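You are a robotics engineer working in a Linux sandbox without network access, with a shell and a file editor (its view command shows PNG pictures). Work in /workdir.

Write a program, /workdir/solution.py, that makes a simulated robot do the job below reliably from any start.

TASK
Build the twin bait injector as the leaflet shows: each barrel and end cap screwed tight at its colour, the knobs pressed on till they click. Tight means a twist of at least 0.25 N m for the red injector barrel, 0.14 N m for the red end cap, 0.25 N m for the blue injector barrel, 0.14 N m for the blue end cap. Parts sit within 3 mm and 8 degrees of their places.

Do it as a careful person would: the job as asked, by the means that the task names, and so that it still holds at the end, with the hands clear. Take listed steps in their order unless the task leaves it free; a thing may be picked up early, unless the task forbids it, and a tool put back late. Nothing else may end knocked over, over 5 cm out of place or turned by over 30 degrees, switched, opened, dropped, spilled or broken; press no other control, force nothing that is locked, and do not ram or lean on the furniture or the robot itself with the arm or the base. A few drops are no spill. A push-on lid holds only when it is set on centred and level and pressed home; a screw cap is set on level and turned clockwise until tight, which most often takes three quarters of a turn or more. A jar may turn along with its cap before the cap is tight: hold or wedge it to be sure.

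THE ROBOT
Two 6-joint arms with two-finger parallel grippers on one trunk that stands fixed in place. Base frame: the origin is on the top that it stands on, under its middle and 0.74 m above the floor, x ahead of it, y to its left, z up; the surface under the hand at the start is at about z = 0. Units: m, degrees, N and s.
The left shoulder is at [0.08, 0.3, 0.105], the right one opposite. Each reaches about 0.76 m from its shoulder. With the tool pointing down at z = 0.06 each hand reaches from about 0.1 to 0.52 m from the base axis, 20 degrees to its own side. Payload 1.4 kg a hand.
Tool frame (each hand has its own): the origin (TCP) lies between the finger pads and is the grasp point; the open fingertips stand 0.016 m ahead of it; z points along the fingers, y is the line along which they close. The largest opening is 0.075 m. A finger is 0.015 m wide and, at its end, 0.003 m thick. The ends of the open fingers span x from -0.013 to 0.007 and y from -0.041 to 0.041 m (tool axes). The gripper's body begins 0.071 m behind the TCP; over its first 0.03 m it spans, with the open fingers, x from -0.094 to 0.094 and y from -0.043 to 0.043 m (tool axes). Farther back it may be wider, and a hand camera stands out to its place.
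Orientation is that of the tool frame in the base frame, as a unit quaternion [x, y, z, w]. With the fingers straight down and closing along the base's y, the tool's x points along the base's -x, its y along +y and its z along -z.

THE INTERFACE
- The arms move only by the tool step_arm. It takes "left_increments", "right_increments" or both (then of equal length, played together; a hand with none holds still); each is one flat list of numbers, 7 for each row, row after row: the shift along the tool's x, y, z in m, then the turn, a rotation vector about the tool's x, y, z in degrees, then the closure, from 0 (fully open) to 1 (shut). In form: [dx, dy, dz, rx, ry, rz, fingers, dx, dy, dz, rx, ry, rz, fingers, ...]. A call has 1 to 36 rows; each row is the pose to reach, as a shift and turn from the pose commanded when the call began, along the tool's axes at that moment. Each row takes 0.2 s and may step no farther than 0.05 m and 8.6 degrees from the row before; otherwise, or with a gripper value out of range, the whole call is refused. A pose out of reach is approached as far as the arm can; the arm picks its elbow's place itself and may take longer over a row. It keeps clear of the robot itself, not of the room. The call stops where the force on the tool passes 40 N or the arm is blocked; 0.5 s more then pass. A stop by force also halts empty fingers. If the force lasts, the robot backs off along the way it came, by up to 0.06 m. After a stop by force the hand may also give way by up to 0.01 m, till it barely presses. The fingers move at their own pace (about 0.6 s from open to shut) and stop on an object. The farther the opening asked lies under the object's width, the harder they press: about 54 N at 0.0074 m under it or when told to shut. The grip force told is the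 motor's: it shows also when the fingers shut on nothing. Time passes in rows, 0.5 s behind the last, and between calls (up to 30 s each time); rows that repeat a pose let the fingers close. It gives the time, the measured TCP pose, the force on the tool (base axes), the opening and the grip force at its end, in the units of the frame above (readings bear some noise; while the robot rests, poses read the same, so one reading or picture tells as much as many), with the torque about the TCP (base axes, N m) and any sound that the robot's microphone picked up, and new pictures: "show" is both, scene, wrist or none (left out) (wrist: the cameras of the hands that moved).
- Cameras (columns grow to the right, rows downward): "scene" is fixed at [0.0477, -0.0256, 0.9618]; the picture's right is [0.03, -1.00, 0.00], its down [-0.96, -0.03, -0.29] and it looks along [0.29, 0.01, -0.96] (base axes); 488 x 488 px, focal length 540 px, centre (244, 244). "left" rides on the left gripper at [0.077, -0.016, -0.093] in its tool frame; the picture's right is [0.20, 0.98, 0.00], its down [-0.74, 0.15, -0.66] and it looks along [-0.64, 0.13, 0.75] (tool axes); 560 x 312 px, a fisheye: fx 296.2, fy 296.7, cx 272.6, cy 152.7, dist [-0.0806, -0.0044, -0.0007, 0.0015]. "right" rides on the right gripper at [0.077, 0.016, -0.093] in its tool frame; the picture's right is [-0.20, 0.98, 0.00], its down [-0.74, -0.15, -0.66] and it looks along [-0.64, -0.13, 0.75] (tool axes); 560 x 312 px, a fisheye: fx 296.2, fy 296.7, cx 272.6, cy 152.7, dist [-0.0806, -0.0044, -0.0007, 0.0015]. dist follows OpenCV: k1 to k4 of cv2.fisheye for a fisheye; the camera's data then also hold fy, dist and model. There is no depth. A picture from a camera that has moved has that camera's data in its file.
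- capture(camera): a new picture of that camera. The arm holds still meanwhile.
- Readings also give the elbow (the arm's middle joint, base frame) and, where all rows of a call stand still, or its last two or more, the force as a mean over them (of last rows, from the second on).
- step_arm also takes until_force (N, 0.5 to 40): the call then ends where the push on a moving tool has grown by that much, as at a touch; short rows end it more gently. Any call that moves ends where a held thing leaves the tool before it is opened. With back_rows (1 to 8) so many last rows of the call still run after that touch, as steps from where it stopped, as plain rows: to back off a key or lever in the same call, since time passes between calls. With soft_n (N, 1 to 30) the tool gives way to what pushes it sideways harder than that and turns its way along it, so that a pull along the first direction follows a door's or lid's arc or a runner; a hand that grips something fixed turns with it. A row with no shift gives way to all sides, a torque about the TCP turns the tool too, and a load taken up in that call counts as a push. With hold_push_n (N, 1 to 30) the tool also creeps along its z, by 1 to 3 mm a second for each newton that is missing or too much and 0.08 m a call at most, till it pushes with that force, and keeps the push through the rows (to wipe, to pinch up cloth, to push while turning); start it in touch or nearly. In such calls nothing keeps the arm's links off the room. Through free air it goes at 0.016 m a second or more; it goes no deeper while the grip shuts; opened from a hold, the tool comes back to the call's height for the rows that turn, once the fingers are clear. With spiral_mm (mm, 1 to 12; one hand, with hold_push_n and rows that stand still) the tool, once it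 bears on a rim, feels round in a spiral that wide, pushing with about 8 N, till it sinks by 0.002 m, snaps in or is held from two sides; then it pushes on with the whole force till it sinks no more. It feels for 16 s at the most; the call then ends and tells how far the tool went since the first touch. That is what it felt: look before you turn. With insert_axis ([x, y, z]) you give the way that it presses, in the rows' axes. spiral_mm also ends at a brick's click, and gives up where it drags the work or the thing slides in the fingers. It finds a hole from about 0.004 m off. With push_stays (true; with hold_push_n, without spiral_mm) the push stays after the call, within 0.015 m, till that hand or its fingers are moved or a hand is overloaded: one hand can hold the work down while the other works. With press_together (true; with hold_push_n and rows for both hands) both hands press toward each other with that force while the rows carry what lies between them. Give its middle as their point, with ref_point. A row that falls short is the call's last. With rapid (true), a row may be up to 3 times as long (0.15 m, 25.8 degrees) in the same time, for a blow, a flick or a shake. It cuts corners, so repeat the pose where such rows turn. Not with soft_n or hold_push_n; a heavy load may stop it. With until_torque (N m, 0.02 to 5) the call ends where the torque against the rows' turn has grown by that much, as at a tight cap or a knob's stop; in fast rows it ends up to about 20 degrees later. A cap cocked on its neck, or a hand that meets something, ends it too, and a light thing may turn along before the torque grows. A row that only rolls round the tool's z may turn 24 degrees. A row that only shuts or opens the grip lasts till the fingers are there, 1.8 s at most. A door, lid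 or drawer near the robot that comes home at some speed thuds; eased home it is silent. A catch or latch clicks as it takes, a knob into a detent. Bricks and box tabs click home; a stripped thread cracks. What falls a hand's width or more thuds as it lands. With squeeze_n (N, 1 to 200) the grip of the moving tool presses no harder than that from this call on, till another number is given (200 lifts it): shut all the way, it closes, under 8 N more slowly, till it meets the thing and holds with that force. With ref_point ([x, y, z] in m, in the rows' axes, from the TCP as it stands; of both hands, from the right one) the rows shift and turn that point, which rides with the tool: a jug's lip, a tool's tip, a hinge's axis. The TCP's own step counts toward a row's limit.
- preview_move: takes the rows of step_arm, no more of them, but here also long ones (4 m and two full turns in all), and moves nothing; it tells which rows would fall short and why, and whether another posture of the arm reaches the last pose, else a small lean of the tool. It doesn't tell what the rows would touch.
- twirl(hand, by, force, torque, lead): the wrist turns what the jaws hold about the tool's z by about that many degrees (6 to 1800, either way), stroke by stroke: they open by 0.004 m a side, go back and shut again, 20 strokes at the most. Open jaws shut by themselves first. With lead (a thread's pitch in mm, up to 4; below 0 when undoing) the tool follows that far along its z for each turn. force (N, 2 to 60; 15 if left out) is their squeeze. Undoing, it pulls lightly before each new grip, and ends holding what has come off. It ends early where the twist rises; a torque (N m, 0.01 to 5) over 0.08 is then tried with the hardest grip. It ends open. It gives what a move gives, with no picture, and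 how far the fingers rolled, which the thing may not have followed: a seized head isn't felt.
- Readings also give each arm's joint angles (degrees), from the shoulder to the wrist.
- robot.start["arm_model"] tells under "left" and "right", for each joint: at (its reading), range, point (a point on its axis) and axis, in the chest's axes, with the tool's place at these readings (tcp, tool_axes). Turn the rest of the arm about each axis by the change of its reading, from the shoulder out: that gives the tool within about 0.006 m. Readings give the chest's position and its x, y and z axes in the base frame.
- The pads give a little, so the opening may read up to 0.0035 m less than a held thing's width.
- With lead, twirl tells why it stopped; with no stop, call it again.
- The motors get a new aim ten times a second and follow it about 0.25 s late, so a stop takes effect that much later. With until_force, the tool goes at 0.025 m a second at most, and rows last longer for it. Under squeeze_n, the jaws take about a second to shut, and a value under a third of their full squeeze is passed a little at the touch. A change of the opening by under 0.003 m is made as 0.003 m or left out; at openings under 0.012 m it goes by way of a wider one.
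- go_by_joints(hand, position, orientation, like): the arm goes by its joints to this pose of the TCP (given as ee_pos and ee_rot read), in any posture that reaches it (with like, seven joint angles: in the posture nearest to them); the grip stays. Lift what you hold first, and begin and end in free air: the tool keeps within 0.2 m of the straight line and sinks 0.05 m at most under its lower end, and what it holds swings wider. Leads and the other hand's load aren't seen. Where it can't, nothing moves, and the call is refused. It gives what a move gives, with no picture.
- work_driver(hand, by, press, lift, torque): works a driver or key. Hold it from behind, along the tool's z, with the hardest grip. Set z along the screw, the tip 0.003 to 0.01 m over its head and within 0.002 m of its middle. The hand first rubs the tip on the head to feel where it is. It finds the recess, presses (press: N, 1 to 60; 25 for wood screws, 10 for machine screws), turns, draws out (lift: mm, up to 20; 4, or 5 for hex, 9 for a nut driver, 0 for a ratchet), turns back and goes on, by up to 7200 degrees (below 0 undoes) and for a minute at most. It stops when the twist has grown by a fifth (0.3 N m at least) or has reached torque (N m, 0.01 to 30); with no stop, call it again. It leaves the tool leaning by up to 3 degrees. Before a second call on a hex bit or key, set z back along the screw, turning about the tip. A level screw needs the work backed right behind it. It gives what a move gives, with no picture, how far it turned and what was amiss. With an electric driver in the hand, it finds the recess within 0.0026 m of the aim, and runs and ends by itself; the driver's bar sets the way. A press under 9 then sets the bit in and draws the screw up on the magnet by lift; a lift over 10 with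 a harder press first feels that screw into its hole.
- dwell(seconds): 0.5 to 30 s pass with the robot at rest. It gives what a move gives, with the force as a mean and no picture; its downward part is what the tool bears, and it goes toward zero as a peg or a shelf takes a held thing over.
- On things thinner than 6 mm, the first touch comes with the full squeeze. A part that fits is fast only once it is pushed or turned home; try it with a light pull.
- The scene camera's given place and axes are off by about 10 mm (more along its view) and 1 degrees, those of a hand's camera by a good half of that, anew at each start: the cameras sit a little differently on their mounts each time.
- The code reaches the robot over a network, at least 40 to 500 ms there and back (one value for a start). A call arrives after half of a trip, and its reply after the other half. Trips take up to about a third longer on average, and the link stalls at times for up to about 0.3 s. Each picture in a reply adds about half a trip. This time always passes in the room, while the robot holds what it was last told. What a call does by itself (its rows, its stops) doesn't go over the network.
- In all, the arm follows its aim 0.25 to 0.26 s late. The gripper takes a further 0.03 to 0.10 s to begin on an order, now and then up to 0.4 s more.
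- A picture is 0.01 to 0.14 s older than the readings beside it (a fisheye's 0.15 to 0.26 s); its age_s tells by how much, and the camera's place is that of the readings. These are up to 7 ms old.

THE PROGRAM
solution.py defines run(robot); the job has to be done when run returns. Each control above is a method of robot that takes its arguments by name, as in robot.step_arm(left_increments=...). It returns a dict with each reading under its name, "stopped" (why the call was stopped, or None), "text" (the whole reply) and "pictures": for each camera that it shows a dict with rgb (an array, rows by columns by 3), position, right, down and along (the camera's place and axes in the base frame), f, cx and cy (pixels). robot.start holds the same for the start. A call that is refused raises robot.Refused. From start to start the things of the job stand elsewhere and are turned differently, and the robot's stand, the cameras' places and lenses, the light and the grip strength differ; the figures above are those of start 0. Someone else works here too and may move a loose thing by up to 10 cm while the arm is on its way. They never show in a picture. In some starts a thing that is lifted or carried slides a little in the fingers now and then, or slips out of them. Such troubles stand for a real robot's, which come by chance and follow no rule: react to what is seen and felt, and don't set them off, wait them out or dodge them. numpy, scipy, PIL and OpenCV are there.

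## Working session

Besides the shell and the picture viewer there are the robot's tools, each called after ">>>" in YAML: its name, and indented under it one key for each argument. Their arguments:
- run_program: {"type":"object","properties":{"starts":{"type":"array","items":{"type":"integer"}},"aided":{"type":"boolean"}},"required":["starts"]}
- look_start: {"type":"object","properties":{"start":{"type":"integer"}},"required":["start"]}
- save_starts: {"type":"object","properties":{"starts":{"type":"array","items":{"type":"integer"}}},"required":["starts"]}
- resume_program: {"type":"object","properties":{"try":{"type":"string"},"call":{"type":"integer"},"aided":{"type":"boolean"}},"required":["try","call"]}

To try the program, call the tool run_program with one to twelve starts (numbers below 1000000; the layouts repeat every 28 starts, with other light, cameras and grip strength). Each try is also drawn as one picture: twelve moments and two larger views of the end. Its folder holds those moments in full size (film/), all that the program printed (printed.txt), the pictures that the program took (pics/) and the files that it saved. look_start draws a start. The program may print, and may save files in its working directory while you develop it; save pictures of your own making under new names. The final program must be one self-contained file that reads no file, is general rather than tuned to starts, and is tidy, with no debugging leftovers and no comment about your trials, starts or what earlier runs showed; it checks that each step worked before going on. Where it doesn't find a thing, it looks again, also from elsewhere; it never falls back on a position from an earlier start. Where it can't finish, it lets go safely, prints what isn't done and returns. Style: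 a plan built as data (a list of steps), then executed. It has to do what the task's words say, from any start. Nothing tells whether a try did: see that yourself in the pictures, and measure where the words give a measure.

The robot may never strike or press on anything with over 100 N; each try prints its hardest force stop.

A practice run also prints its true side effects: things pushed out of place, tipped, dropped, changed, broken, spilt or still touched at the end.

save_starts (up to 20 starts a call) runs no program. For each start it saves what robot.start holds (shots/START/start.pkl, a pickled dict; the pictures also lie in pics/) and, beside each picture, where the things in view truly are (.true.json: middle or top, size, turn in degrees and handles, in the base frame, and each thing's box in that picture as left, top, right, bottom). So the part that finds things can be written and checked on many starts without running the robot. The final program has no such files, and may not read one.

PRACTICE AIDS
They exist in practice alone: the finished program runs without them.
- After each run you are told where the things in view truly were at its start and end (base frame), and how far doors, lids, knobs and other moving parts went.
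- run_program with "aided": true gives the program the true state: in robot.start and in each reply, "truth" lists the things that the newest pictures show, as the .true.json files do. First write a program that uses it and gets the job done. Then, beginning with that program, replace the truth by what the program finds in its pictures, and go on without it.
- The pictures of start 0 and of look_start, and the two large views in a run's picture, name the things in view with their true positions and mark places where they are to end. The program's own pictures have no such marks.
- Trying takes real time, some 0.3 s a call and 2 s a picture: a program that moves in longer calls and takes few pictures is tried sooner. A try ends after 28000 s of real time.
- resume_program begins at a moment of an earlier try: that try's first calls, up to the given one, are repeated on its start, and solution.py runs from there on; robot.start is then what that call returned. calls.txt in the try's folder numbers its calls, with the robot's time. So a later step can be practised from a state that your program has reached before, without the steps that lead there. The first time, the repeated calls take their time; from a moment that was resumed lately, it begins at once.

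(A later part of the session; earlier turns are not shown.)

```bash
cd /workdir; ls; wc -l src/*.py; cat dev/build.sh; cat dev/rec.py; ls runs 2>/dev/null | tail -30
```

```text
dev
pics
runs
shots
solution.py
src
start0
v
   202 src/a_geo.py
   195 src/b_shapes.py
   234 src/c_vision.py
   186 src/d_calib.py
   129 src/e_find.py
    63 src/f_room.py
   280 src/g_arm.py
   193 src/h_parts.py
   308 src/i_bench.py
   224 src/j_grips.py
   119 src/k_skills.py
   472 src/l_builder.py
    71 src/m_plan.py
  2676 total
#!/bin/bash
# build.sh [dev files...]: src modules + the given dev files -> solution.py
cd /workdir; cat src/[a-y]_*.py "$@" > solution.py; python3 -c "import ast;ast.parse(open('solution.py').read())" && wc -l solution.py


# ---- development only: logging
import pickle, time, traceback
np.set_printoptions(precision=2, suppress=True, linewidth=200)
_logf = None
class TooLong(BaseException): pass
class Rec:
    def __init__(s, r): s.r, s.start, s.Refused, s.n, s.t, s.truth = r, r.start, r.Refused, 0, r.start['time'], {}
    def __getattr__(s, name):
        def call(**kw):
            if s.t > 4300: raise TooLong()
            o = getattr(s.r, name)(**kw); s.n += 1; s.t = o.get('time', s.t); s.last = o
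            return o
        return call
REC = None; SHOTS = []
def log(*a):
    global _logf
    if _logf is None: _logf = open('log.txt', 'w')
    print('%4d %5.0f %4.0f' % (REC.n, REC.t, time.process_time()), *[np.round(x, 2) if isinstance(x, (float, np.floating)) else x for x in a], file=_logf, flush=True)
_picture = Arm.picture
def _pic(self):
    s = _picture(self); s.truth = REC.last.get('truth'); s.n = REC.n; s.tag = TAG[0]; SHOTS.append(s)
    for k in range(max(len(SHOTS) - 32, 0), len(SHOTS) - 22):
        if not isinstance(SHOTS[k], dict): SHOTS[k] = _light(SHOTS[k])
    for o in SHOTS[-22:-6]:
        if o not in BENCH[0].overview: o.layers = {}
    return s
def _light(s): return s if isinstance(s, dict) else {k: v for k, v in s.__dict__.items() if k not in ('layers', 'shares', 'raw', 'mask')}
Arm.picture = _pic
TAG = ['']
def save_shots(bench, extra=None):
    L = [_light(s) for s in SHOTS]
    c = bench.calibration
    pickle.dump(dict(shots=L, cal=(c.state, c.covariance, c.known), fixed=[p for _, p in bench.fixed], extra=extra), open('shots.pkl', 'wb'))
import os, copyreg
def checkpoint(B, label):
    b = B.bench; c = b.calibration
    arms = {n: {k: (v.name if k == 'held' and v else v) for k, v in a.__dict__.items() if k not in ('robot', 'calibration', 'reply', 'mate')} for n, a in b.arms.items()}
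    parts = {n: {k: v for k, v in p.__dict__.items() if k not in ('kind', 'seat', 'home')} for n, p in b.parts.items()}
    pickle.dump(dict(cal=(c.state, c.covariance, c.known), arms=arms, parts=parts, fixed=b.fixed[-1][1], clutter=b.clutter[::CELL, ::CELL].astype(np.float16), label=label), open('ck_%d.pkl' % REC.n, 'wb'))
    import resource; log('CHECKPOINT', REC.n, label, resource.getrusage(0).ru_maxrss // 1024)
def restore(B, run, n):
    import glob
    D = pickle.load(open(glob.glob('/workdir/runs/%s*/ck_%d.pkl' % (run, n))[0], 'rb')); b = B.bench; c = b.calibration; REC.n = n
    c.state, c.covariance, c.known = D['cal']; b.fixed = [(MAST, np.eye(4)), (LEAFLET, D['fixed'])]; b.clutter = D['clutter'].astype(np.float32); b.surveyed, b.sweeps = True, 2
    if b.clutter.shape != tuple(EXTENT): b.clutter = np.kron(b.clutter, np.ones((CELL, CELL), np.float32))
    for k, d in D['parts'].items(): d.pop('guides', 0); b.parts[k].__dict__.update(d)
    for k, d in D['arms'].items():
        b.arms[k].__dict__.update(d); b.arms[k].held = b.parts[d['held']] if d['held'] else None
def truth_of(part):
    key = {'insert': 'insert', 'ring': 'seal', 'barrel': 'injector barrel', 'brace': 'brace', 'rod': 'plunger', 'cap': 'end cap', 'link': 'link bar', 'knob': 'knob'}[part.kind.name]
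    L = [t for s in SHOTS[-2:] for t in s.truth or [] if key in t['name'] and 'size' in t]
    if not L or part.pose is None: return ''
    t = min(L, key=lambda t: norm(np.array(t['centre']) * 1000 - part.centre)); return 'T', [round(v * 1000) for v in t['centre']], t['tilt']
BENCH = [None]
_init = Bench.__init__
def _bi(self, robot): _init(self, robot); BENCH[0] = self
Bench.__init__ = _bi
_run = run
def run(robot):
    global REC
    REC = Rec(robot)
    try: _run(REC)
    except TooLong: log('TROUBLE too long')
    finally: save_shots(BENCH[0])
def go_on(robot, run, n, last=None):
    B, b = resumed(robot, run, n); import glob
    label = pickle.load(open(glob.glob('/workdir/runs/%s*/ck_%d.pkl' % (run, n))[0], 'rb'))['label']; T = [title(s) for s in PLAN]
    try: log('undone', execute(PLAN[T.index(label) + 1:T.index(last) + 1 if last else None], B))
    finally: save_shots(b)
MOVES = []
_play = Arm.play
def _pl(self, aims, **o):
    q0, a0, t0 = self.q.copy(), self.aim.copy(), REC.t; _play(self, aims, **o)
    if self.reply.get('heard'): log('   heard', self.reply['heard'])
Arm.play = _pl
def save_moves(): pickle.dump(MOVES, open('moves.pkl', 'wb'))
def resumed(robot, run, n):
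    global REC
    REC = Rec(robot); B = Builder(REC); restore(B, run, n)
    for a in B.bench.arms.values(): a.read(robot.start)
    return B, B.bench
def T(f, *x, **k):
    try: f(*x, **k); return True
    except Failure as e: log('   STOP', str(e)[:75])
064_start82
065_start82
066_start64
067_start101
067_start102
067_start104
067_start85
067_start88
067_start90
067_start91
067_start94
067_start95
067_start96
067_start98
067_start99
068_start95
069_start95
070_start95
071_start105
071_start106
071_start107
071_start108
071_start114
071_start115
071_start117
071_start120
071_start125
071_start128
071_start137
071_start138
```

```bash
cd /workdir; cat src/l_builder.py
```

```text
class Builder:
    """The skills that the plan's steps call on."""

    def __init__(self, robot):
        self.bench = Bench(robot)

    def look_around(self):
        self.bench.wake()
        self.bench.survey()

    def block_moves(self):
        """Ways to carry the block to a handy place with room around it, or else nearer to one; the best first."""
        bench = self.bench
        obstacles, start = bench.obstacles("block"), bench.calibration.pose_of("block")
        handy = [(x, y, yaw) for x in (198, 210, 222) for y in range(-45, 46, 15) for yaw in (-102, -90, -78, 78, 90, 102)]
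        nearer = [start + (x, y, yaw) for x in (-110, -80, -50) for y in (-40, 0, 40) for yaw in (-30, 0, 30)]
        for goals in np.array(handy, float), np.array(nearer):
            poses = shift(*goals[:, :2].T) @ rz(goals[:, 2])
            cells = ((apply(poses, BLOCK_SKIN)[..., :2] - CORNER) // CELL).astype(int)
            room = obstacles.distances(1)[cells[..., 0], cells[..., 1]].min(1)
            turns = wrap(goals[:, 2] - start[2])
            merits = (np.minimum(room, 60) / 12 - np.abs(goals[:, 0] - 212) / 30 - np.abs(goals[:, 1]) / 25
                      - np.abs(np.abs(wrap(goals[:, 2])) - 90) / 30 - np.abs(turns) / 90 - (wrap(goals[:, 2]) > 0))
            order = np.argsort(-merits)
            for k in order[room[order] > 12][:60]:
                for height in (24, 45, 70):
                    share = np.linspace(0, 1, int(max(norm(goals[k, :2] - start[:2]) / 12, abs(turns[k]) / 5)) + 4)
                    x, y, yaw = (start + np.outer((1 - np.cos(np.pi * share)) / 2, [*goals[k, :2] - start[:2], turns[k]])).T
                    way = shift(x, y, height) @ rz(yaw)
                    if obstacles.clearance(apply(way, BLOCK_SKIN), 14).min() < 7:
                        continue
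                    for grip, arm in product(BLOCK_GRIPS, bench.arms_for(start)):
                        q = arm.joints(np.concatenate([[bench.block], way, [poses[k]]]) @ grip)
                        if (joint_room(q).min() > 5 and q[:, 2].min() > 35
                                and arm.room(q, hand_cloud(arm.side, 66), obstacles, 8).min() >= 7):
                            yield arm, grip, way

    def move_block(self, arm, grip, way):
        bench, calibration = self.bench, self.bench.calibration
        way = inv(bench.block) @ way
        bench.use(arm).opening = 66
        arm.hover(bench.block @ grip, 60, bench.obstacles())
        self.watch_block(arm)
        arm.glide(shift(z=6) @ bench.block @ grip, rest=0)
        arm.settle(bench.block @ grip, 1.5, 2)
        arm.jaws(0, 200)
        if abs(arm.width - BLOCK_WIDTH) > 5:
            raise Failure("the block was not gripped")
        tools, held = bench.block @ way @ grip, inv(arm.tool) @ bench.block
        lift = shift(z=np.linspace(-way[0, 2, 3], 0, 8))
        carried = np.concatenate([lift @ tools[0], tools, lift[::-1] @ tools[-1], np.repeat(lift[:1] @ tools[-1], 4, 0)])
        bearing = np.interp(np.arange(len(carried)), [-1, 3, len(carried) - 6, len(carried) - 1], [0, 1, 1, 0])
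        try:
            arm.follow(arm.joints(carried), force=BLOCK_WEIGHT * np.outer(bearing, UP))
        except Failure:
            arm.glide(shift(z=grip[2, 3] - arm.tool[2, 3]) @ arm.tool, step=5)
            raise
        finally:
            pose = arm.tool @ held
            calibration.set_landmark("block", *pose[:2, 3], heading(pose[:3, 0]), (5, 5, 3))
        log("  set down", calibration.pose_of("block"))
        arm.jaws(66)
        arm.rise(90)
        bench.view(arm, apply(bench.block, BLOCK.centre), 220, but=["block"])
        self.watch_block(arm)

    def bring_block(self):
        """Sets the block down where both arms can work on it."""
        for _ in range(3):
            if block_is_handy(*self.bench.calibration.pose_of("block")):
                return
            move = next(self.block_moves(), None)
            if move is None:
                break
            log("block", move[0].name, untwist(move[1]), self.bench.calibration.pose_of("block"), untwist(move[2][-1]))
            self.move_block(*move)
        raise Failure("the block could not be brought to a handy place")

    def watch_block(self, arm):
        """Makes sure that the block is where it is thought to be, with the other hand's help if need be."""
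        bench = self.bench
        shot = bench.look(arm)
        if not shot.shows("block"):
            shot = bench.view(arm.mate, apply(bench.block, BLOCK.centre), 220, but=["block", *bench.parts.values()], slant=55)
            bench.use(arm)
        if not shot.shows("block"):
            raise Failure("the block is not where it was")

    def take(self, part, transfer):
        bench, kind, arm = self.bench, part.kind, self.bench.use(transfer.arm)
        tool, planned, arm.opening = transfer.start @ inv(transfer.grip), part.pose, transfer.opening
        top = apply(part.pose, kind.rim)[:, 2].max()
        arm.hover(tool, max(top + 32 - tool[2, 3], 30), bench.obstacles())
        if not bench.confirm(part, [bench.look(arm)], (2, 2, 0.8, 1, 1, 2), (6, 3, 2, 1.5)):
            raise Failure(f"the {part.name} is not where it was")
        part.pose = kind.levelled(part.pose)
        log("take", part.name, part.score, untwist(kind.motion(planned, part.pose))[3:], part.centre - apply(planned, kind.shape.centre))
        tool = kind.motion(planned, part.pose) @ tool
        (self.pinch_wall if kind.name == "ring" else self.grasp)(arm, part, tool)
        log("  gripped", arm.width, arm.force, transfer.width, untwist(inv(transfer.grip) @ arm.grip))
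        if not -5 < arm.width - transfer.width < 3 or arm.force < 1:
            raise Failure(f"the {part.name} was not gripped")
        arm.held, arm.held_width, part.handled = part, arm.width, True
        if kind.name == "ring":
            arm.hoist(4)
        self.lift_out(arm)
        self.watch_held(arm, [bench.look(arm)])

    def lift_out(self, arm):
        """Lifts the held part off whatever it stands on or sits in."""
        part = arm.held
        place = (inv(self.bench.seat(part)) @ arm.tool @ arm.grip)[:3, 3]
        engaged = HANDLING[part.kind.name].entry + 12 - place[2] if norm(place[:2]) < 15 else 0
        arm.rise(arm.tool[2, 3] + max(engaged, 35), step=6, rest=4)

    def grasp(self, arm, part, tool):
        arm.glide(shift(z=6) @ tool, step=6, rest=0)
        arm.settle(tool, 1.0, 4)
        arm.grip = between_fingers(inv(arm.tool) @ part.pose, part.kind)
        arm.jaws(0, HANDLING[part.kind.name].squeeze)

    def pinch_wall(self, arm, part, tool):
        """Lowers the fingers astride a ring's wall till they touch down, and closes them on it."""
        arm.glide(shift(z=9) @ tool, step=6, rest=0)
        arm.settle(tool, 0.7, 6, 3)
        arm.dip(5.5)
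        arm.grip = inv(tool) @ part.pose
        arm.jaws(RING_WALL - 2.1, HANDLING["ring"].squeeze)

    def watch_held(self, arm, shots):
        """Measures how the held part sits in the fingers."""
        part, tool = arm.held, arm.tool
        doubt = (1.5, 0.7, 2, 4, 4, 0.5) if part.kind.name == "ring" else (1.3, 0.5, 1.3, 0.5, 2.5, 0.5)
        others = self.bench.things(part) + arm.hand()
        pose, share = refit_pose(part.kind.shape, tool @ arm.grip, shots, others, doubt, tool[:3, :3])
        if share < 0.55 and len(shots) > 1:
            alone = refit_pose(part.kind.shape, tool @ arm.grip, shots[:1], others, doubt, tool[:3, :3])
            pose, share = alone if alone[1] > share + 0.1 else (pose, share)
        log("  held", share, untwist(inv(arm.grip) @ inv(tool) @ pose))
        if share < 0.4:
            raise Failure(f"the {part.name} is not seen in the fingers")
        part.pose, arm.grip = pose, inv(tool) @ pose

    def carry(self, arm, station):
        """Brings the held part over a station; gives the pose for it there and the opening to let it go with."""
        width = arm.width + 1
        for higher in (0, 2, 4):
            raised = station.moved_to(shift(z=higher) @ station.pose)
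            _, pose, opening = raised.best(arm.grip, width, raised.promise(arm.grip[None], np.array([width]))[0], 0.3)
            if pose is not None:
                above = shift(z=station.rise - higher) @ pose @ inv(arm.grip)
                arm.hover(above, 15, station.obstacles, rest=0)
                arm.glide(above, step=5)
                return pose, opening
        raise NoWay(f"the {arm.held.name} cannot be set down with this grip")

    def let_go(self, arm, opening):
        part, part.pose = arm.held, arm.tool @ arm.grip
        arm.jaws(opening)
        arm.held = None
        arm.rise(max(arm.tool[2, 3], apply(part.pose, part.kind.rim)[:, 2].max()) + 32, step=6, rest=4)

    def set_down(self, arm, station):
        pose, opening = self.carry(arm, station)
        with suppress(Failure):
            self.watch_held(arm, [self.bench.look(arm)])
        arm.glide(shift(z=6) @ pose @ inv(arm.grip), step=5)
        arm.glide(shift(z=-1.5) @ pose @ inv(arm.grip), step=2, push=1)
        arm.held.brought = False
        self.let_go(arm, opening)

    def sight(self, arm, part, height=None):
        """Pictures of a part at the block from both hands, brought in line with the parts that it goes onto.

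        With a height, the free hand first finds a place from which it sees the part so far above its seat.
        """
        bench, watcher = self.bench, arm.mate
        shots = [bench.look(arm)]
        if height is not None:
            ends = apply(bench.seat(part), [[x * (not part.kind.round), 0, height] for x in (-BOSS_X, BOSS_X)])
            guides = [bench.parts[name] for group in part.guides[:1] for name in group]
            with suppress(NoWay):
                shots.append(bench.view(watcher, ends[np.argmax(ends[:, 1] * watcher.side)], 190, shots, [part, *guides], 65,
                                        (-70, -45, -20, 20)))
        if len(shots) < 2:
            shots.append(bench.look(watcher))
        if shots[1].askew and not shots[0].askew:
            log("  (askew)", shots[1].shares)
            shots.pop()
        if not any([self.align(shot, part) or shot.shows("block") for shot in shots]):
            raise Failure("the block is not where it was")
        return shots

    def align(self, shot, part):
        """Corrects the place of a shot's camera by the first group of the part's guides that it shows; true if it shows one."""
        bench = self.bench
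        hands = [shape for arm in bench.arms.values() for shape in arm.hand()]
        for group in part.guides:
            guides = [bench.parts[name] for name in group if bench.parts[name].pose is not None]
            fits = [fit_pose(guide.kind.shape, guide.pose, [shot], bench.things(guide) + hands,
                             (0.8, 0.8, 0.5, 0.2, 0.2, 0.1), (3, 2, 1.5), slack=0.01) for guide in guides]
            errors = [pose[:3, 3] - guide.pose[:3, 3] for guide, (pose, share) in zip(guides, fits) if share > 0.4]
            log("  guides", np.array([share for _, share in fits]), errors, round(shot.shares.get("block", 0), 2))
            if errors:
                shot.settle(*shift(*-np.mean(errors, 0)) @ np.array([shot.tool, shot.camera]))
                return True
        return False

    def line_up(self, arm, station):
        """Brings the held part over its seat and measures its grip; gives the descent and the opening to let go with."""
        part = arm.held
        pose, opening = self.carry(arm, station)
        descent = Descent(self.bench, arm, pose)
        self.watch_held(arm, self.sight(arm, part, HANDLING[part.kind.name].entry + 8))
        return descent, opening

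    def pass_gate(self, descent, gate):
        """Lowers the held part through a tight fit by sight; where it lands on the rim, it tries around."""
        arm, play = descent.arm, HANDLING[descent.part.kind.name].play
        arm.glide(descent.tool(gate + 8), step=4, rest=0)
        for attempt in range(10):
            descent.settle(gate, 1.0, 1, 3.5)
            self.watch_held(arm, self.sight(arm, descent.part))
            descent.aside = apply(rz(137 * attempt), [play * np.clip(attempt - 1, 0, 4) ** 0.5, 0, 0])[:2]
            descent.settle(gate, 0.45 * play, 7, 3.5)
            arm.dip(descent.height - gate + 5, arm.grip[:3, 3])
            log("  dipped", gate, descent.height - gate, untwist(inv(descent.tool(descent.height)) @ arm.tool))
            if descent.height < gate - 2.5:
                return
            self.bench.calibration.loosen("block", (0.3, 0.3, 0.2))
        raise Failure(f"the {descent.part.name} does not go into its place")

    def insert(self, descent):
        handling = HANDLING[descent.part.kind.name]
        if handling.entry > handling.gates[0]:
            descent.settle(handling.entry, 1.5, 3, 4)
        for gate in handling.gates:
            self.pass_gate(descent, gate)
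        descent.arm.glide(descent.tool(handling.drop), step=3, push=1)
        log("  lowered", descent.height - handling.drop, untwist(inv(descent.tool(descent.height)) @ descent.arm.tool))
        if not descent.part.kind.round and descent.height > 2.8:
            raise Failure(f"the {descent.part.name} jams on its way down")

    def press_home(self, descent):
        """Presses the held part down ever harder; true once it is heard to click."""
        arm, clicked = descent.arm, False
        arm.jaws(0, 200)
        for force in (6, 12, 16, 20, 24, 28, 32):
            arm.follow([arm.joints(descent.tool(descent.height - 1))], rest=3, force=-force * UP)
            clicked = any(sound in arm.reply.get("heard", "") for sound in ("snap", "click"))
            log("  press", force, descent.height, arm.reply.get("heard"))
            if clicked:
                break
        arm.play([arm.q + arm.loading(arm.q, 0 * UP)] * 3)
        return clicked

    def hang(self, descent):
        """Centres a ring over its boss, as low as the finger inside it clears the insert, and drops it.

        The ring may cling to that finger, so the jaws are worked till they shut on nothing.
        """
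        arm = descent.arm

        def lowest():
            return INSERT_TOP + 2.8 - apply(descent.tool(0), FINGERTIPS)[2]

        arm.glide(descent.tool(lowest() + 7), step=4, rest=0)
        descent.settle(lowest() + 2, 1.0, 1, 0)
        self.watch_held(arm, self.sight(arm, descent.part))
        descent.settle(lowest(), 0.4, 9, 0)
        for _ in range(3):
            arm.jaws(RING_WALL + 8.4)
            arm.jaws(RING_WALL - 2.1)
            log("  worked", arm.width, arm.force)
            if arm.force < 3:
                break

    def seated(self, part, arm, proud=0.0):
        """Whether the part is seen on its seat, at most so much too high; where it is seen is noted."""
        bench, seen, least, fitted = self.bench, None, 0.45, None
        bench.calibration.loosen("block", (0.5, 0.5, 0.3))
        for height in (None, part.kind.shape.centre[2]):
            part.fitted, part.pose = part.seat @ shift(z=proud), bench.seat(part) @ shift(z=proud)
            try:
                shots = self.sight(arm, part, height)
            except Failure:
                if height is None:
                    continue
                raise
            hands = arm.hand() + arm.mate.hand()
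            pose, share = refit_pose(part.kind.shape, part.pose, shots, bench.things(part) + hands, (0.7, 0.7, 2, 3, 3, 1))
            off = inv(bench.seat(part)) @ pose
            log("check", part.name, share, untwist(off), truth_of(part))
            if share > least:
                seen, least = pose, max(share - 0.1, 0.45)
                upright = norm(off[:2, 2]) < max(0.08, 2 / part.kind.shape.radius)
                clear = share > 0.55 or part.kind.name != "ring"
                if clear and upright and norm(off[:2, 3]) < 2.5 and -2 < off[2, 3] < proud + 1.7:
                    fitted = part.seat @ shift(z=np.clip(off[2, 3], 0, proud))
                    break
        part.fitted, part.pose = fitted, seen
        bench.use(arm)
        return fitted is not None

    def press_ring(self, arm, part):
        """Pushes a ring that sits askew on its boss down, with the fingers astride the boss; true once it is seated.

        A ring that still lies over the top of the boss is first pressed level, with the fingers on that top.
        """
        bench = self.bench
        for attempt in range(3):
            if part.pose is None or norm(part.centre[:2] - bench.seat(part)[:2, 3]) > 5 or abs(part.pose[2, 2]) < 0.8:
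                break
            on_top = attempt > 0 or apply(part.pose, part.kind.rim)[:, 2].max() > BOSS_TOP + 3
            tools = (shift(*bench.seat(part)[:2, 3], BOSS_TOP + 17 + 3 * on_top)
                     @ rz(heading(part.pose[:3, 2]) + np.array([90, -90, 60, -60, 120, -120])) @ DOWN)
            tool, arm.opening = tools[np.argmax(joint_room(arm.joints(tools)) > 4)], 23 if on_top else 28
            arm.hover(tool, 20, bench.obstacles(part))
            self.sight(arm, part, 15)
            tool[:2, 3] = bench.seat(part)[:2, 3]
            arm.settle(tool, 0.5, 6, 5)
            if on_top:
                for _ in range(3):
                    arm.dip(4)
                    log("   levelled", (arm.tool - tool)[:3, 3])
                arm.jaws(28.5)
            for _ in range(3):
                arm.dip(5)
                log("   pressed", (arm.tool - tool)[:3, 3])
            arm.rise(INSERT_TOP + 35, step=6, rest=4)
            if self.seated(part, arm):
                return True
        return False

    def best_thread(self, part):
        """The way of turning a part that gives the longest strokes."""
        threads = []
        for arm in self.bench.arms_for(part.centre):
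            with suppress(NoWay):
                threads.append(Thread(self.bench, arm, part))
        if not threads:
            raise NoWay(f"no hand has room to turn the {part.name}")
        return max(threads, key=lambda thread: thread.last - thread.first + 0.8 * part.centre[1] * thread.arm.side)

    def screw(self, name, twist):
        """Turns a part clockwise, stroke by stroke, until it withstands the twist."""
        bench, part, turned, tight = self.bench, self.bench.parts[name], 0, False
        thread = self.best_thread(part)
        arm = bench.use(thread.arm)
        log("screw", part.name, arm.name, thread.first, thread.last, thread.easiest)
        arm.opening = thread.width + 11
        arm.hover(thread.tools(thread.first), thread.hover, bench.obstacles())
        self.watch_block(arm)
        arm.glide(arm.raised(thread.tools(thread.first), 28), step=6, rest=0)
        arm.glide(thread.tools(thread.first), step=5)
        while turned < 1800 and not tight:
            thread.grip(thread.first, 25)
            free = thread.stroke()
            turned += max(thread.roll - thread.first, 30)
            log("  stroke", free, thread.roll, turned, untwist(inv(thread.tools(thread.roll)) @ arm.tool))
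            thread.release()
            if not free:
                thread.grip(thread.easiest, 200)
                tight = thread.tighten(twist)
                arm.play([arm.q] * 2)
                thread.release()
        arm.rise(arm.tool[2, 3] + thread.hover, step=6, rest=4)
        if not (self.seated(part, arm) and tight):
            raise Failure(f"the {name} is not screwed home")

    def fetch(self, part, in_sight):
        """Gets a part into a hand in a grip that serves to fit it; gives the transfer."""
        left_alone = [part]
        for attempt in range(6):
            if attempt or not in_sight:
                self.bench.locate(part)
            try:
                transfer = plan_transfer(self.bench, part)
            except NoWay:
                left_alone.append(self.make_room(part, left_alone))
                continue
            log("plan", part.name, transfer.arm.name, transfer.merit, transfer.sink.watch, transfer.sink.pose[:3, 3], untwist(transfer.grip))
            self.take(part, transfer)
            if transfer.sink.watch:
                return transfer
            self.set_down(transfer.arm, transfer.sink)
        raise Failure(f"the {part.name} could not be taken the right way")

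    def make_room(self, part, but):
        """Moves the loose part that crowds this one most to a free place; gives that part."""
        def crowding(other):
            rim = apply(other.pose, other.kind.rim)
            return np.max((rim[:, 2] - max(part.centre[2] - 25, 0)) / (norm(rim[:, :2] - part.centre[:2]) + 20))

        others = [other for other in self.bench.parts.values()
                  if other not in but and other.pose is not None and other.fitted is None and crowding(other) > 0.35]
        for other in sorted(others, key=crowding, reverse=True):
            log("make room", other.name, crowding(other))
            with suppress(NoWay):
                self.bench.locate(other)
                transfer = plan_transfer(self.bench, other, to_seat=False)
                break
        else:
            raise NoWay(f"no grip was found for the {part.name}")
        self.take(other, transfer)
        self.set_down(transfer.arm, transfer.sink)
        return other

    def look_at_seat(self, part):
        """Looks whether an earlier try has left a part on its seat."""
        bench, seat = self.bench, self.bench.seat(part)
        arm = bench.use(bench.arms_for(seat[:3, 3])[0])
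        bench.view(arm, apply(seat, part.kind.shape.centre), 170, but=[part], heights=(0, -40))
        return self.seated(part, arm, HANDLING[part.kind.name].proud) or part.kind.name == "ring" and self.press_ring(arm, part)

    def fit(self, name):
        """Puts a part on its seat."""
        part, perched = self.bench.parts[name], False
        if part.brought:
            elsewhere = part.pose
            if self.look_at_seat(part):
                return
            perched = part.pose is not None
            part.pose = part.pose if perched else elsewhere
        transfer = self.fetch(part, perched and self.bench.setbacks % 3 > 0)
        part.brought = True
        arm, kind = transfer.arm, part.kind.name
        descent, opening = self.line_up(arm, transfer.sink)
        (self.hang if kind == "ring" else self.insert)(descent)
        clicked = kind == "knob" and self.press_home(descent)
        self.let_go(arm, opening)
        if self.seated(part, arm, HANDLING[kind].proud) or clicked and self.seated(part, arm, 2):
            return
        if kind == "ring" and self.press_ring(arm, part):
            return
        raise Failure(f"the {name} does not sit in its place")

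    def put_aside(self, arm):
        """Sets the held part down on the bare table."""
        part, obstacles = arm.held, self.bench.obstacles(beside=arm.mate)
        for tilt in (0, 90, 180):
            for spot in free_spots(arm, obstacles, 3):
                for way in range(0, 360, 45 if tilt == 90 else 360 if part.kind.round else 60):
                    slack = 15 if tilt == 90 else HANDLING[part.kind.name].slack
                    with suppress(NoWay):
                        return self.set_down(arm, Station(arm, part.kind, resting(part.kind, spot, way, tilt), obstacles, slack=slack))
        raise NoWay(f"no place was found for the {part.name}")

    def clear_hands(self):
        """Empties the hands safely and takes them away from the work, the less engaged one first."""
        bench = self.bench
        for arm in sorted(bench.arms.values(), key=lambda arm: (arm.held is not None, -norm(arm.tool[:3, 3] - bench.block[:3, 3]))):
            if arm.held and not arm.still_holds():
                arm.held.pose, arm.held = None, None
            if arm.held:
                self.lift_out(arm)
                self.put_aside(arm)
            elif np.abs(arm.aim - mirrored(PARK, arm.side)).max() > 3:
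                arm.jaws(max(arm.opening, arm.width + 10))
                arm.rise(min(arm.tool[2, 3] + 70, 215), step=6, rest=4)
            bench.park(arm)

    def recover(self):
        """Starts afresh after a mishap."""
        self.clear_hands()
        for arm in self.bench.arms.values():
            arm.tracked, arm.trim = False, TRIM
            arm.retrack()
        if self.bench.surveyed:
            self.bench.resurvey()
```

```bash
cd /workdir; cat src/d_calib.py src/m_plan.py
```

```text
# ---------------------------------------------------------------- calibration

SHOULDER = np.eye(6)[1]
FRICTION = np.array([0.3, 0.85, 0.8, 0.7, 0.62, 0.52])
LANDMARKS = {"block": BLOCK, "left board": board_shape(1), "right board": board_shape(-1)}


def leaning_back(torques):
    """From 0 to 1, how far an arm's weight has tipped its shoulder over to the other side of its play."""
    return ramp(torques[..., 1], 0.4, -0.6)


class Calibration:
    """One joint estimate of the arms' errors and of where the block and the boards stand.

    An arm's errors are its joints' offsets, their sag under weight and their play, its base's
    place and its camera's mount. Every picture that shows a landmark refines them.
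    """
    ARM_MEAN = np.ravel([[0, 0.5, 0, 0, 0, 0], [0, 0.01, 0.1, 0.6, 1.1, 0], [-0.17, -0.06, -0.03, -0.05, -0.03, -0.07],
                         [0, 0, 0, 0, -0.7, 0], [0, 0, 0, 0, 0, 0]])
    ARM_SIGMA = np.ravel([[1.3, 1.3, 1.3, 2.5, 2.5, 2.5], [0.001, 0.03, 0.05, 0.3, 0.4, 0.3], [0.05] * 6,
                          [3, 3, 3, 0.4, 0.5, 0.1], [4, 4, 6, 0.4, 0.4, 0.4]])
    WOBBLE = np.array([0.3, 0.3, 0.3, 0.08, 0.08, 0.08])

    def __init__(self):
        sizes = {"left": 30, "right": 30, **{name: 3 for name in LANDMARKS}}
        ends = np.cumsum(list(sizes.values()))
        self.index = {name: np.arange(end - size, end) for (name, size), end in zip(sizes.items(), ends)}
        self.state, self.covariance = np.zeros(ends[-1]), np.eye(ends[-1])
        for name in SIDES:
            self.reset(name, self.ARM_MEAN, self.ARM_SIGMA)
        self.known = set()

    def reset(self, name, mean, sigma):
        index = self.index[name]
        self.state[index] = mean
        self.covariance[index], self.covariance[:, index] = 0, 0
        self.covariance[index, index] = np.square(sigma)

    def loosen(self, name, sigma):
        self.covariance[self.index[name], self.index[name]] += np.square(sigma)

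    def set_landmark(self, name, x, y, yaw, sigma):
        self.reset(name, (x, y, yaw), sigma)
        self.known.add(name)

    def pose_of(self, name):
        """A landmark's x, y and yaw."""
        return self.state[self.index[name]]

    def landmark(self, name, state=None):
        x, y, yaw = (self.state if state is None else state)[..., self.index[name]].T
        return shift(x, y) @ rz(yaw)

    def joint_error(self, name, q, strain, state):
        errors, torques = state[..., self.index[name]], weight_torques(SIDES[name], q)
        return (errors[..., :6] + errors[..., 6:12] * torques + errors[..., 12:18] * np.clip(strain / FRICTION, -1, 1)
                - 0.9 * SHOULDER * leaning_back(torques)[..., None])

    def base(self, name, state):
        shoulder = shift(60, 300 * SIDES[name])
        return shoulder @ twist(state[..., self.index[name][18:24]]) @ inv(shoulder)

    def tool(self, name, q, strain=0.0, state=None):
        """Where the tool truly is at these joint readings."""
        state = self.state if state is None else state
        return self.base(name, state) @ forward(SIDES[name], q + self.joint_error(name, q, strain, state))

    def joints(self, name, tool):
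        """The joint readings at which the tool truly has this pose."""
        q = inverse(SIDES[name], inv(self.base(name, self.state)) @ tool)
        return q - self.joint_error(name, q, 0.0, self.state)

    def mount(self, name, state=None):
        return MOUNTS[name] @ twist((self.state if state is None else state)[..., self.index[name][24:]])

    def place(self, shot, state, wobble=np.zeros(6)):
        """The tool's and the camera's pose for a shot; the wobble is what the errors leave unexplained."""
        tool = self.tool(shot.name, shot.q, shot.strain, state) @ twist(wobble)
        return tool, tool @ self.mount(shot.name, state)

    def nearby(self, state):
        """The state itself, then the state with each entry nudged."""
        return state + 1e-3 * np.vstack([np.zeros(len(state)), np.eye(len(state))])

    def fit_fingers(self, shot):
        """Learns the camera's mount from the outline of the dark fingers before a bright background."""
        lines = [(FINGER_OUTLINE * [1, side, 1] + [0, side * shot.opening / 2, 0])[::side] for side in (1, -1)]
        samples = [(p, unit(b - a)) for line in lines for a, b in zip(line, line[1:]) for p in along(a, b, 2.5)]
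        points, tangents = (np.array(column) for column in zip(*samples))
        state, prior = self.state.copy(), np.linalg.inv(self.covariance)
        for reach in (30, 20, 10, 5, 3, 2):
            views = inv(self.mount(shot.name, self.nearby(state)))
            uv = shot.project(apply(views, points))
            normal = unit(shot.project(apply(views[0], points + 0.1 * tangents)) - uv[0])[:, ::-1] * [1, -1]
            steps = np.arange(-reach - 1, reach + 1.1, 0.5)
            profile = shot.colours(uv[0][:, None] + steps[:, None] * normal[:, None]).mean(2)
            contrast = profile[:, 2:] - profile[:, :-2]
            if reach > 3:
                contrast *= 600 / (np.maximum(profile[:, :-2], 0) + 10) ** 1.5
            offset, strength = best_peaks(contrast, steps[1:-1], 2 * reach)
            found = (strength > 8) & shot.in_frame(uv[0])
            rows = np.sum((uv[1:] - uv[0]) * normal, 2).T / 1e-3
            step, information = robust_step([(rows[found], offset[found])], prior, state - self.state, reach)
            state += step
        support = np.sum(np.abs(offset[found]) < 1) / shot.in_frame(uv[0]).sum()
        if support > 0.6:
            self.state, self.covariance = state, np.linalg.inv(information)
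        return support

    def update(self, shots, things):
        """Fits the landmarks in the shots and settles the shots' poses.

        Things are (shape, pose) that may hide landmarks. Each shot is told, for each landmark that is
        well in its sight, what share of its edges was found.
        """
        pairs = []
        for shot in shots:
            shot.shares = {}
            shot.settle(*self.place(shot, self.state))
            others = [(shape, inv(shot.camera) @ pose) for shape, pose in things + fingers_at(shot.tool, shot.opening)]
            for name in sorted(self.known):
                view = inv(shot.camera) @ self.landmark(name)
                if norm(view[:3, 3]) < 450 and len(shot.visible_edges(LANDMARKS[name], view, others)[0]) > 35:
                    pairs.append((shot, name, others))
        self.absorb(shots, pairs)
        if len(shots) == 1 and shots[0].shares.get("block", 1) < 0.75 and self.reconsider(pairs[0]):
            self.absorb(shots, pairs)

    def absorb(self, shots, pairs):
        """Takes in what the (shot, landmark, screens) show, leaving out those that do not fit."""
        while pairs:
            unknowns, information, found = self.fit_landmarks(shots, pairs, self.covariance)
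            for (shot, name, _), share in zip(pairs, found):
                shot.shares[name] = share
            if min(found) > 0.55:
                count = len(self.state)
                self.state, self.covariance = unknowns[:count], np.linalg.inv(information)[:count, :count]
                for shot, wobble in zip(shots, unknowns[count:].reshape(-1, 6)):
                    shot.settle(*self.place(shot, self.state, wobble))
                break
            pairs = [pair for pair, share in zip(pairs, found) if share > min(min(found) + 0.1, 0.55)]

    def reconsider(self, pair):
        """The edges of a landmark that fits poorly may have been mixed up; true if a place close by fits clearly better."""
        shot, name, _ = pair
        doubts, arm = np.zeros(len(self.state)), self.index[shot.name]
        doubts[arm[:6]], doubts[arm[18:21]], doubts[self.index[name]] = 0.6, 3, (2, 2, 1.5)
        covariance, starts = self.covariance + np.diag(doubts ** 2), np.tile(self.state, (10, 1))
        starts[1:, arm[18:21]] += apply(rz(np.arange(0, 360, 40)), [9, 0, 0])
        unknowns, _, (share,) = max((self.fit_landmarks([shot], [pair], covariance, start) for start in starts), key=lambda fit: fit[2])
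        better = share > max(shot.shares[name] + 0.12, 0.7)
        log("   reconsider", shot.name, shot.shares[name], share, better, (unknowns[:len(doubts)] - self.state)[np.r_[arm[18:21], self.index[name]]])
        if better:
            self.state, self.covariance = unknowns[:len(doubts)], covariance
        return better

    def fit_landmarks(self, shots, pairs, doubts, start=None):
        """The state and the shots' wobbles that fit best, their information, and the share found for each pair."""
        count = len(self.state)
        mean = np.concatenate([self.state, np.zeros(6 * len(shots))])
        wobbles = [self.WOBBLE * (1 + 5 * leaning_back(weight_torques(SIDES[shot.name], shot.q))) for shot in shots]
        covariance = np.diag(np.concatenate([np.zeros(count), *wobbles]) ** 2)
        covariance[:count, :count] = doubts
        unknowns, prior = mean.copy(), np.linalg.inv(covariance)
        if start is not None:
            unknowns[:count] = start

        def measure(shot, name, others, reach):
            columns = np.concatenate([np.arange(count), count + 6 * shots.index(shot) + np.arange(6)])
            states = self.nearby(unknowns[columns])
            views = inv(self.place(shot, states, states[:, count:])[1]) @ self.landmark(name, states)
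            change = np.zeros((6, len(unknowns)))
            change[:, columns] = untwist(inv(views[0]) @ views[1:]).T / 1e-3
            rows, offsets, sought = shot.edges(LANDMARKS[name], views[0], reach, others)
            return rows @ change, offsets, sought

        rows = np.vstack([measure(*pair, 6)[0] for pair in pairs])
        doubt = np.sqrt(np.percentile(np.sum(rows @ covariance * rows, 1), 90)) if len(rows) else 10
        for reach in [r for r in (30, 24, 18, 12, 8) if r < (4 * doubt if start is None else 10)] + [5, 3, 2, 1.5]:
            found = [measure(*pair, reach) for pair in pairs]
            step, information = robust_step([group[:2] for group in found], prior, unknowns - mean, reach)
            unknowns += step
        return unknowns, information, [np.sum(np.abs(offsets) < 0.7) / max(sought, 30) for _, offsets, sought in found]


# ---------------------------------------------------------------- the plan

Step = namedtuple("Step", "skill arguments")
MOST_TRIES = 6

PLAN = [
    Step("look_around", ()),
    Step("bring_block", ()),
    Step("fit", ("insert at red",)),
    Step("fit", ("insert at blue",)),
    Step("fit", ("ring at red",)),
    Step("fit", ("ring at blue",)),
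    Step("fit", ("red barrel",)),
    Step("screw", ("red barrel", 0.25)),
    Step("fit", ("blue barrel",)),
    Step("screw", ("blue barrel", 0.25)),
    Step("fit", ("brace",)),
    Step("fit", ("rod at red",)),
    Step("fit", ("rod at blue",)),
    Step("fit", ("red cap",)),
    Step("screw", ("red cap", 0.14)),
    Step("fit", ("blue cap",)),
    Step("screw", ("blue cap", 0.14)),
    Step("fit", ("link",)),
    Step("fit", ("knob at red",)),
    Step("fit", ("knob at blue",)),
    Step("clear_hands", ()),
]


def title(step):
    return " ".join([step.skill.replace("_", " "), *step.arguments[:1]])


def execute(plan, builder):
    """Does the steps in order, each until it has worked or has failed too often; gives those left undone."""
    done, failures, shaken = set(), Counter(), False
    while len(done) < len(plan):
        step = next(step for step in plan if step not in done)
        if failures[step] >= MOST_TRIES:
            break
        builder.bench.setbacks = failures[step]
        try:
            if shaken:
                builder.recover()
            log("STEP", title(step))
            getattr(builder, step.skill)(*step.arguments)
            done.add(step)
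            shaken = False
            checkpoint(builder, title(step))
        except Exception as trouble:
            print(f"{title(step)}: {trouble}")
            log("TROUBLE", title(step), repr(trouble)[:200], "" if isinstance(trouble, Failure) else traceback.format_exc()[-900:])
            failures[step] += 1
            shaken = True
            if step.skill == "screw":
                done.discard(Step("fit", step.arguments[:1]))
    return [step for step in plan if step not in done]


def run(robot):
    builder = Builder(robot)
    undone = execute(PLAN, builder)
    if undone:
        with suppress(Exception):
            builder.clear_hands()
        print("Not done:", "; ".join(map(title, undone)))
    else:
        print("The injector is built.")
```

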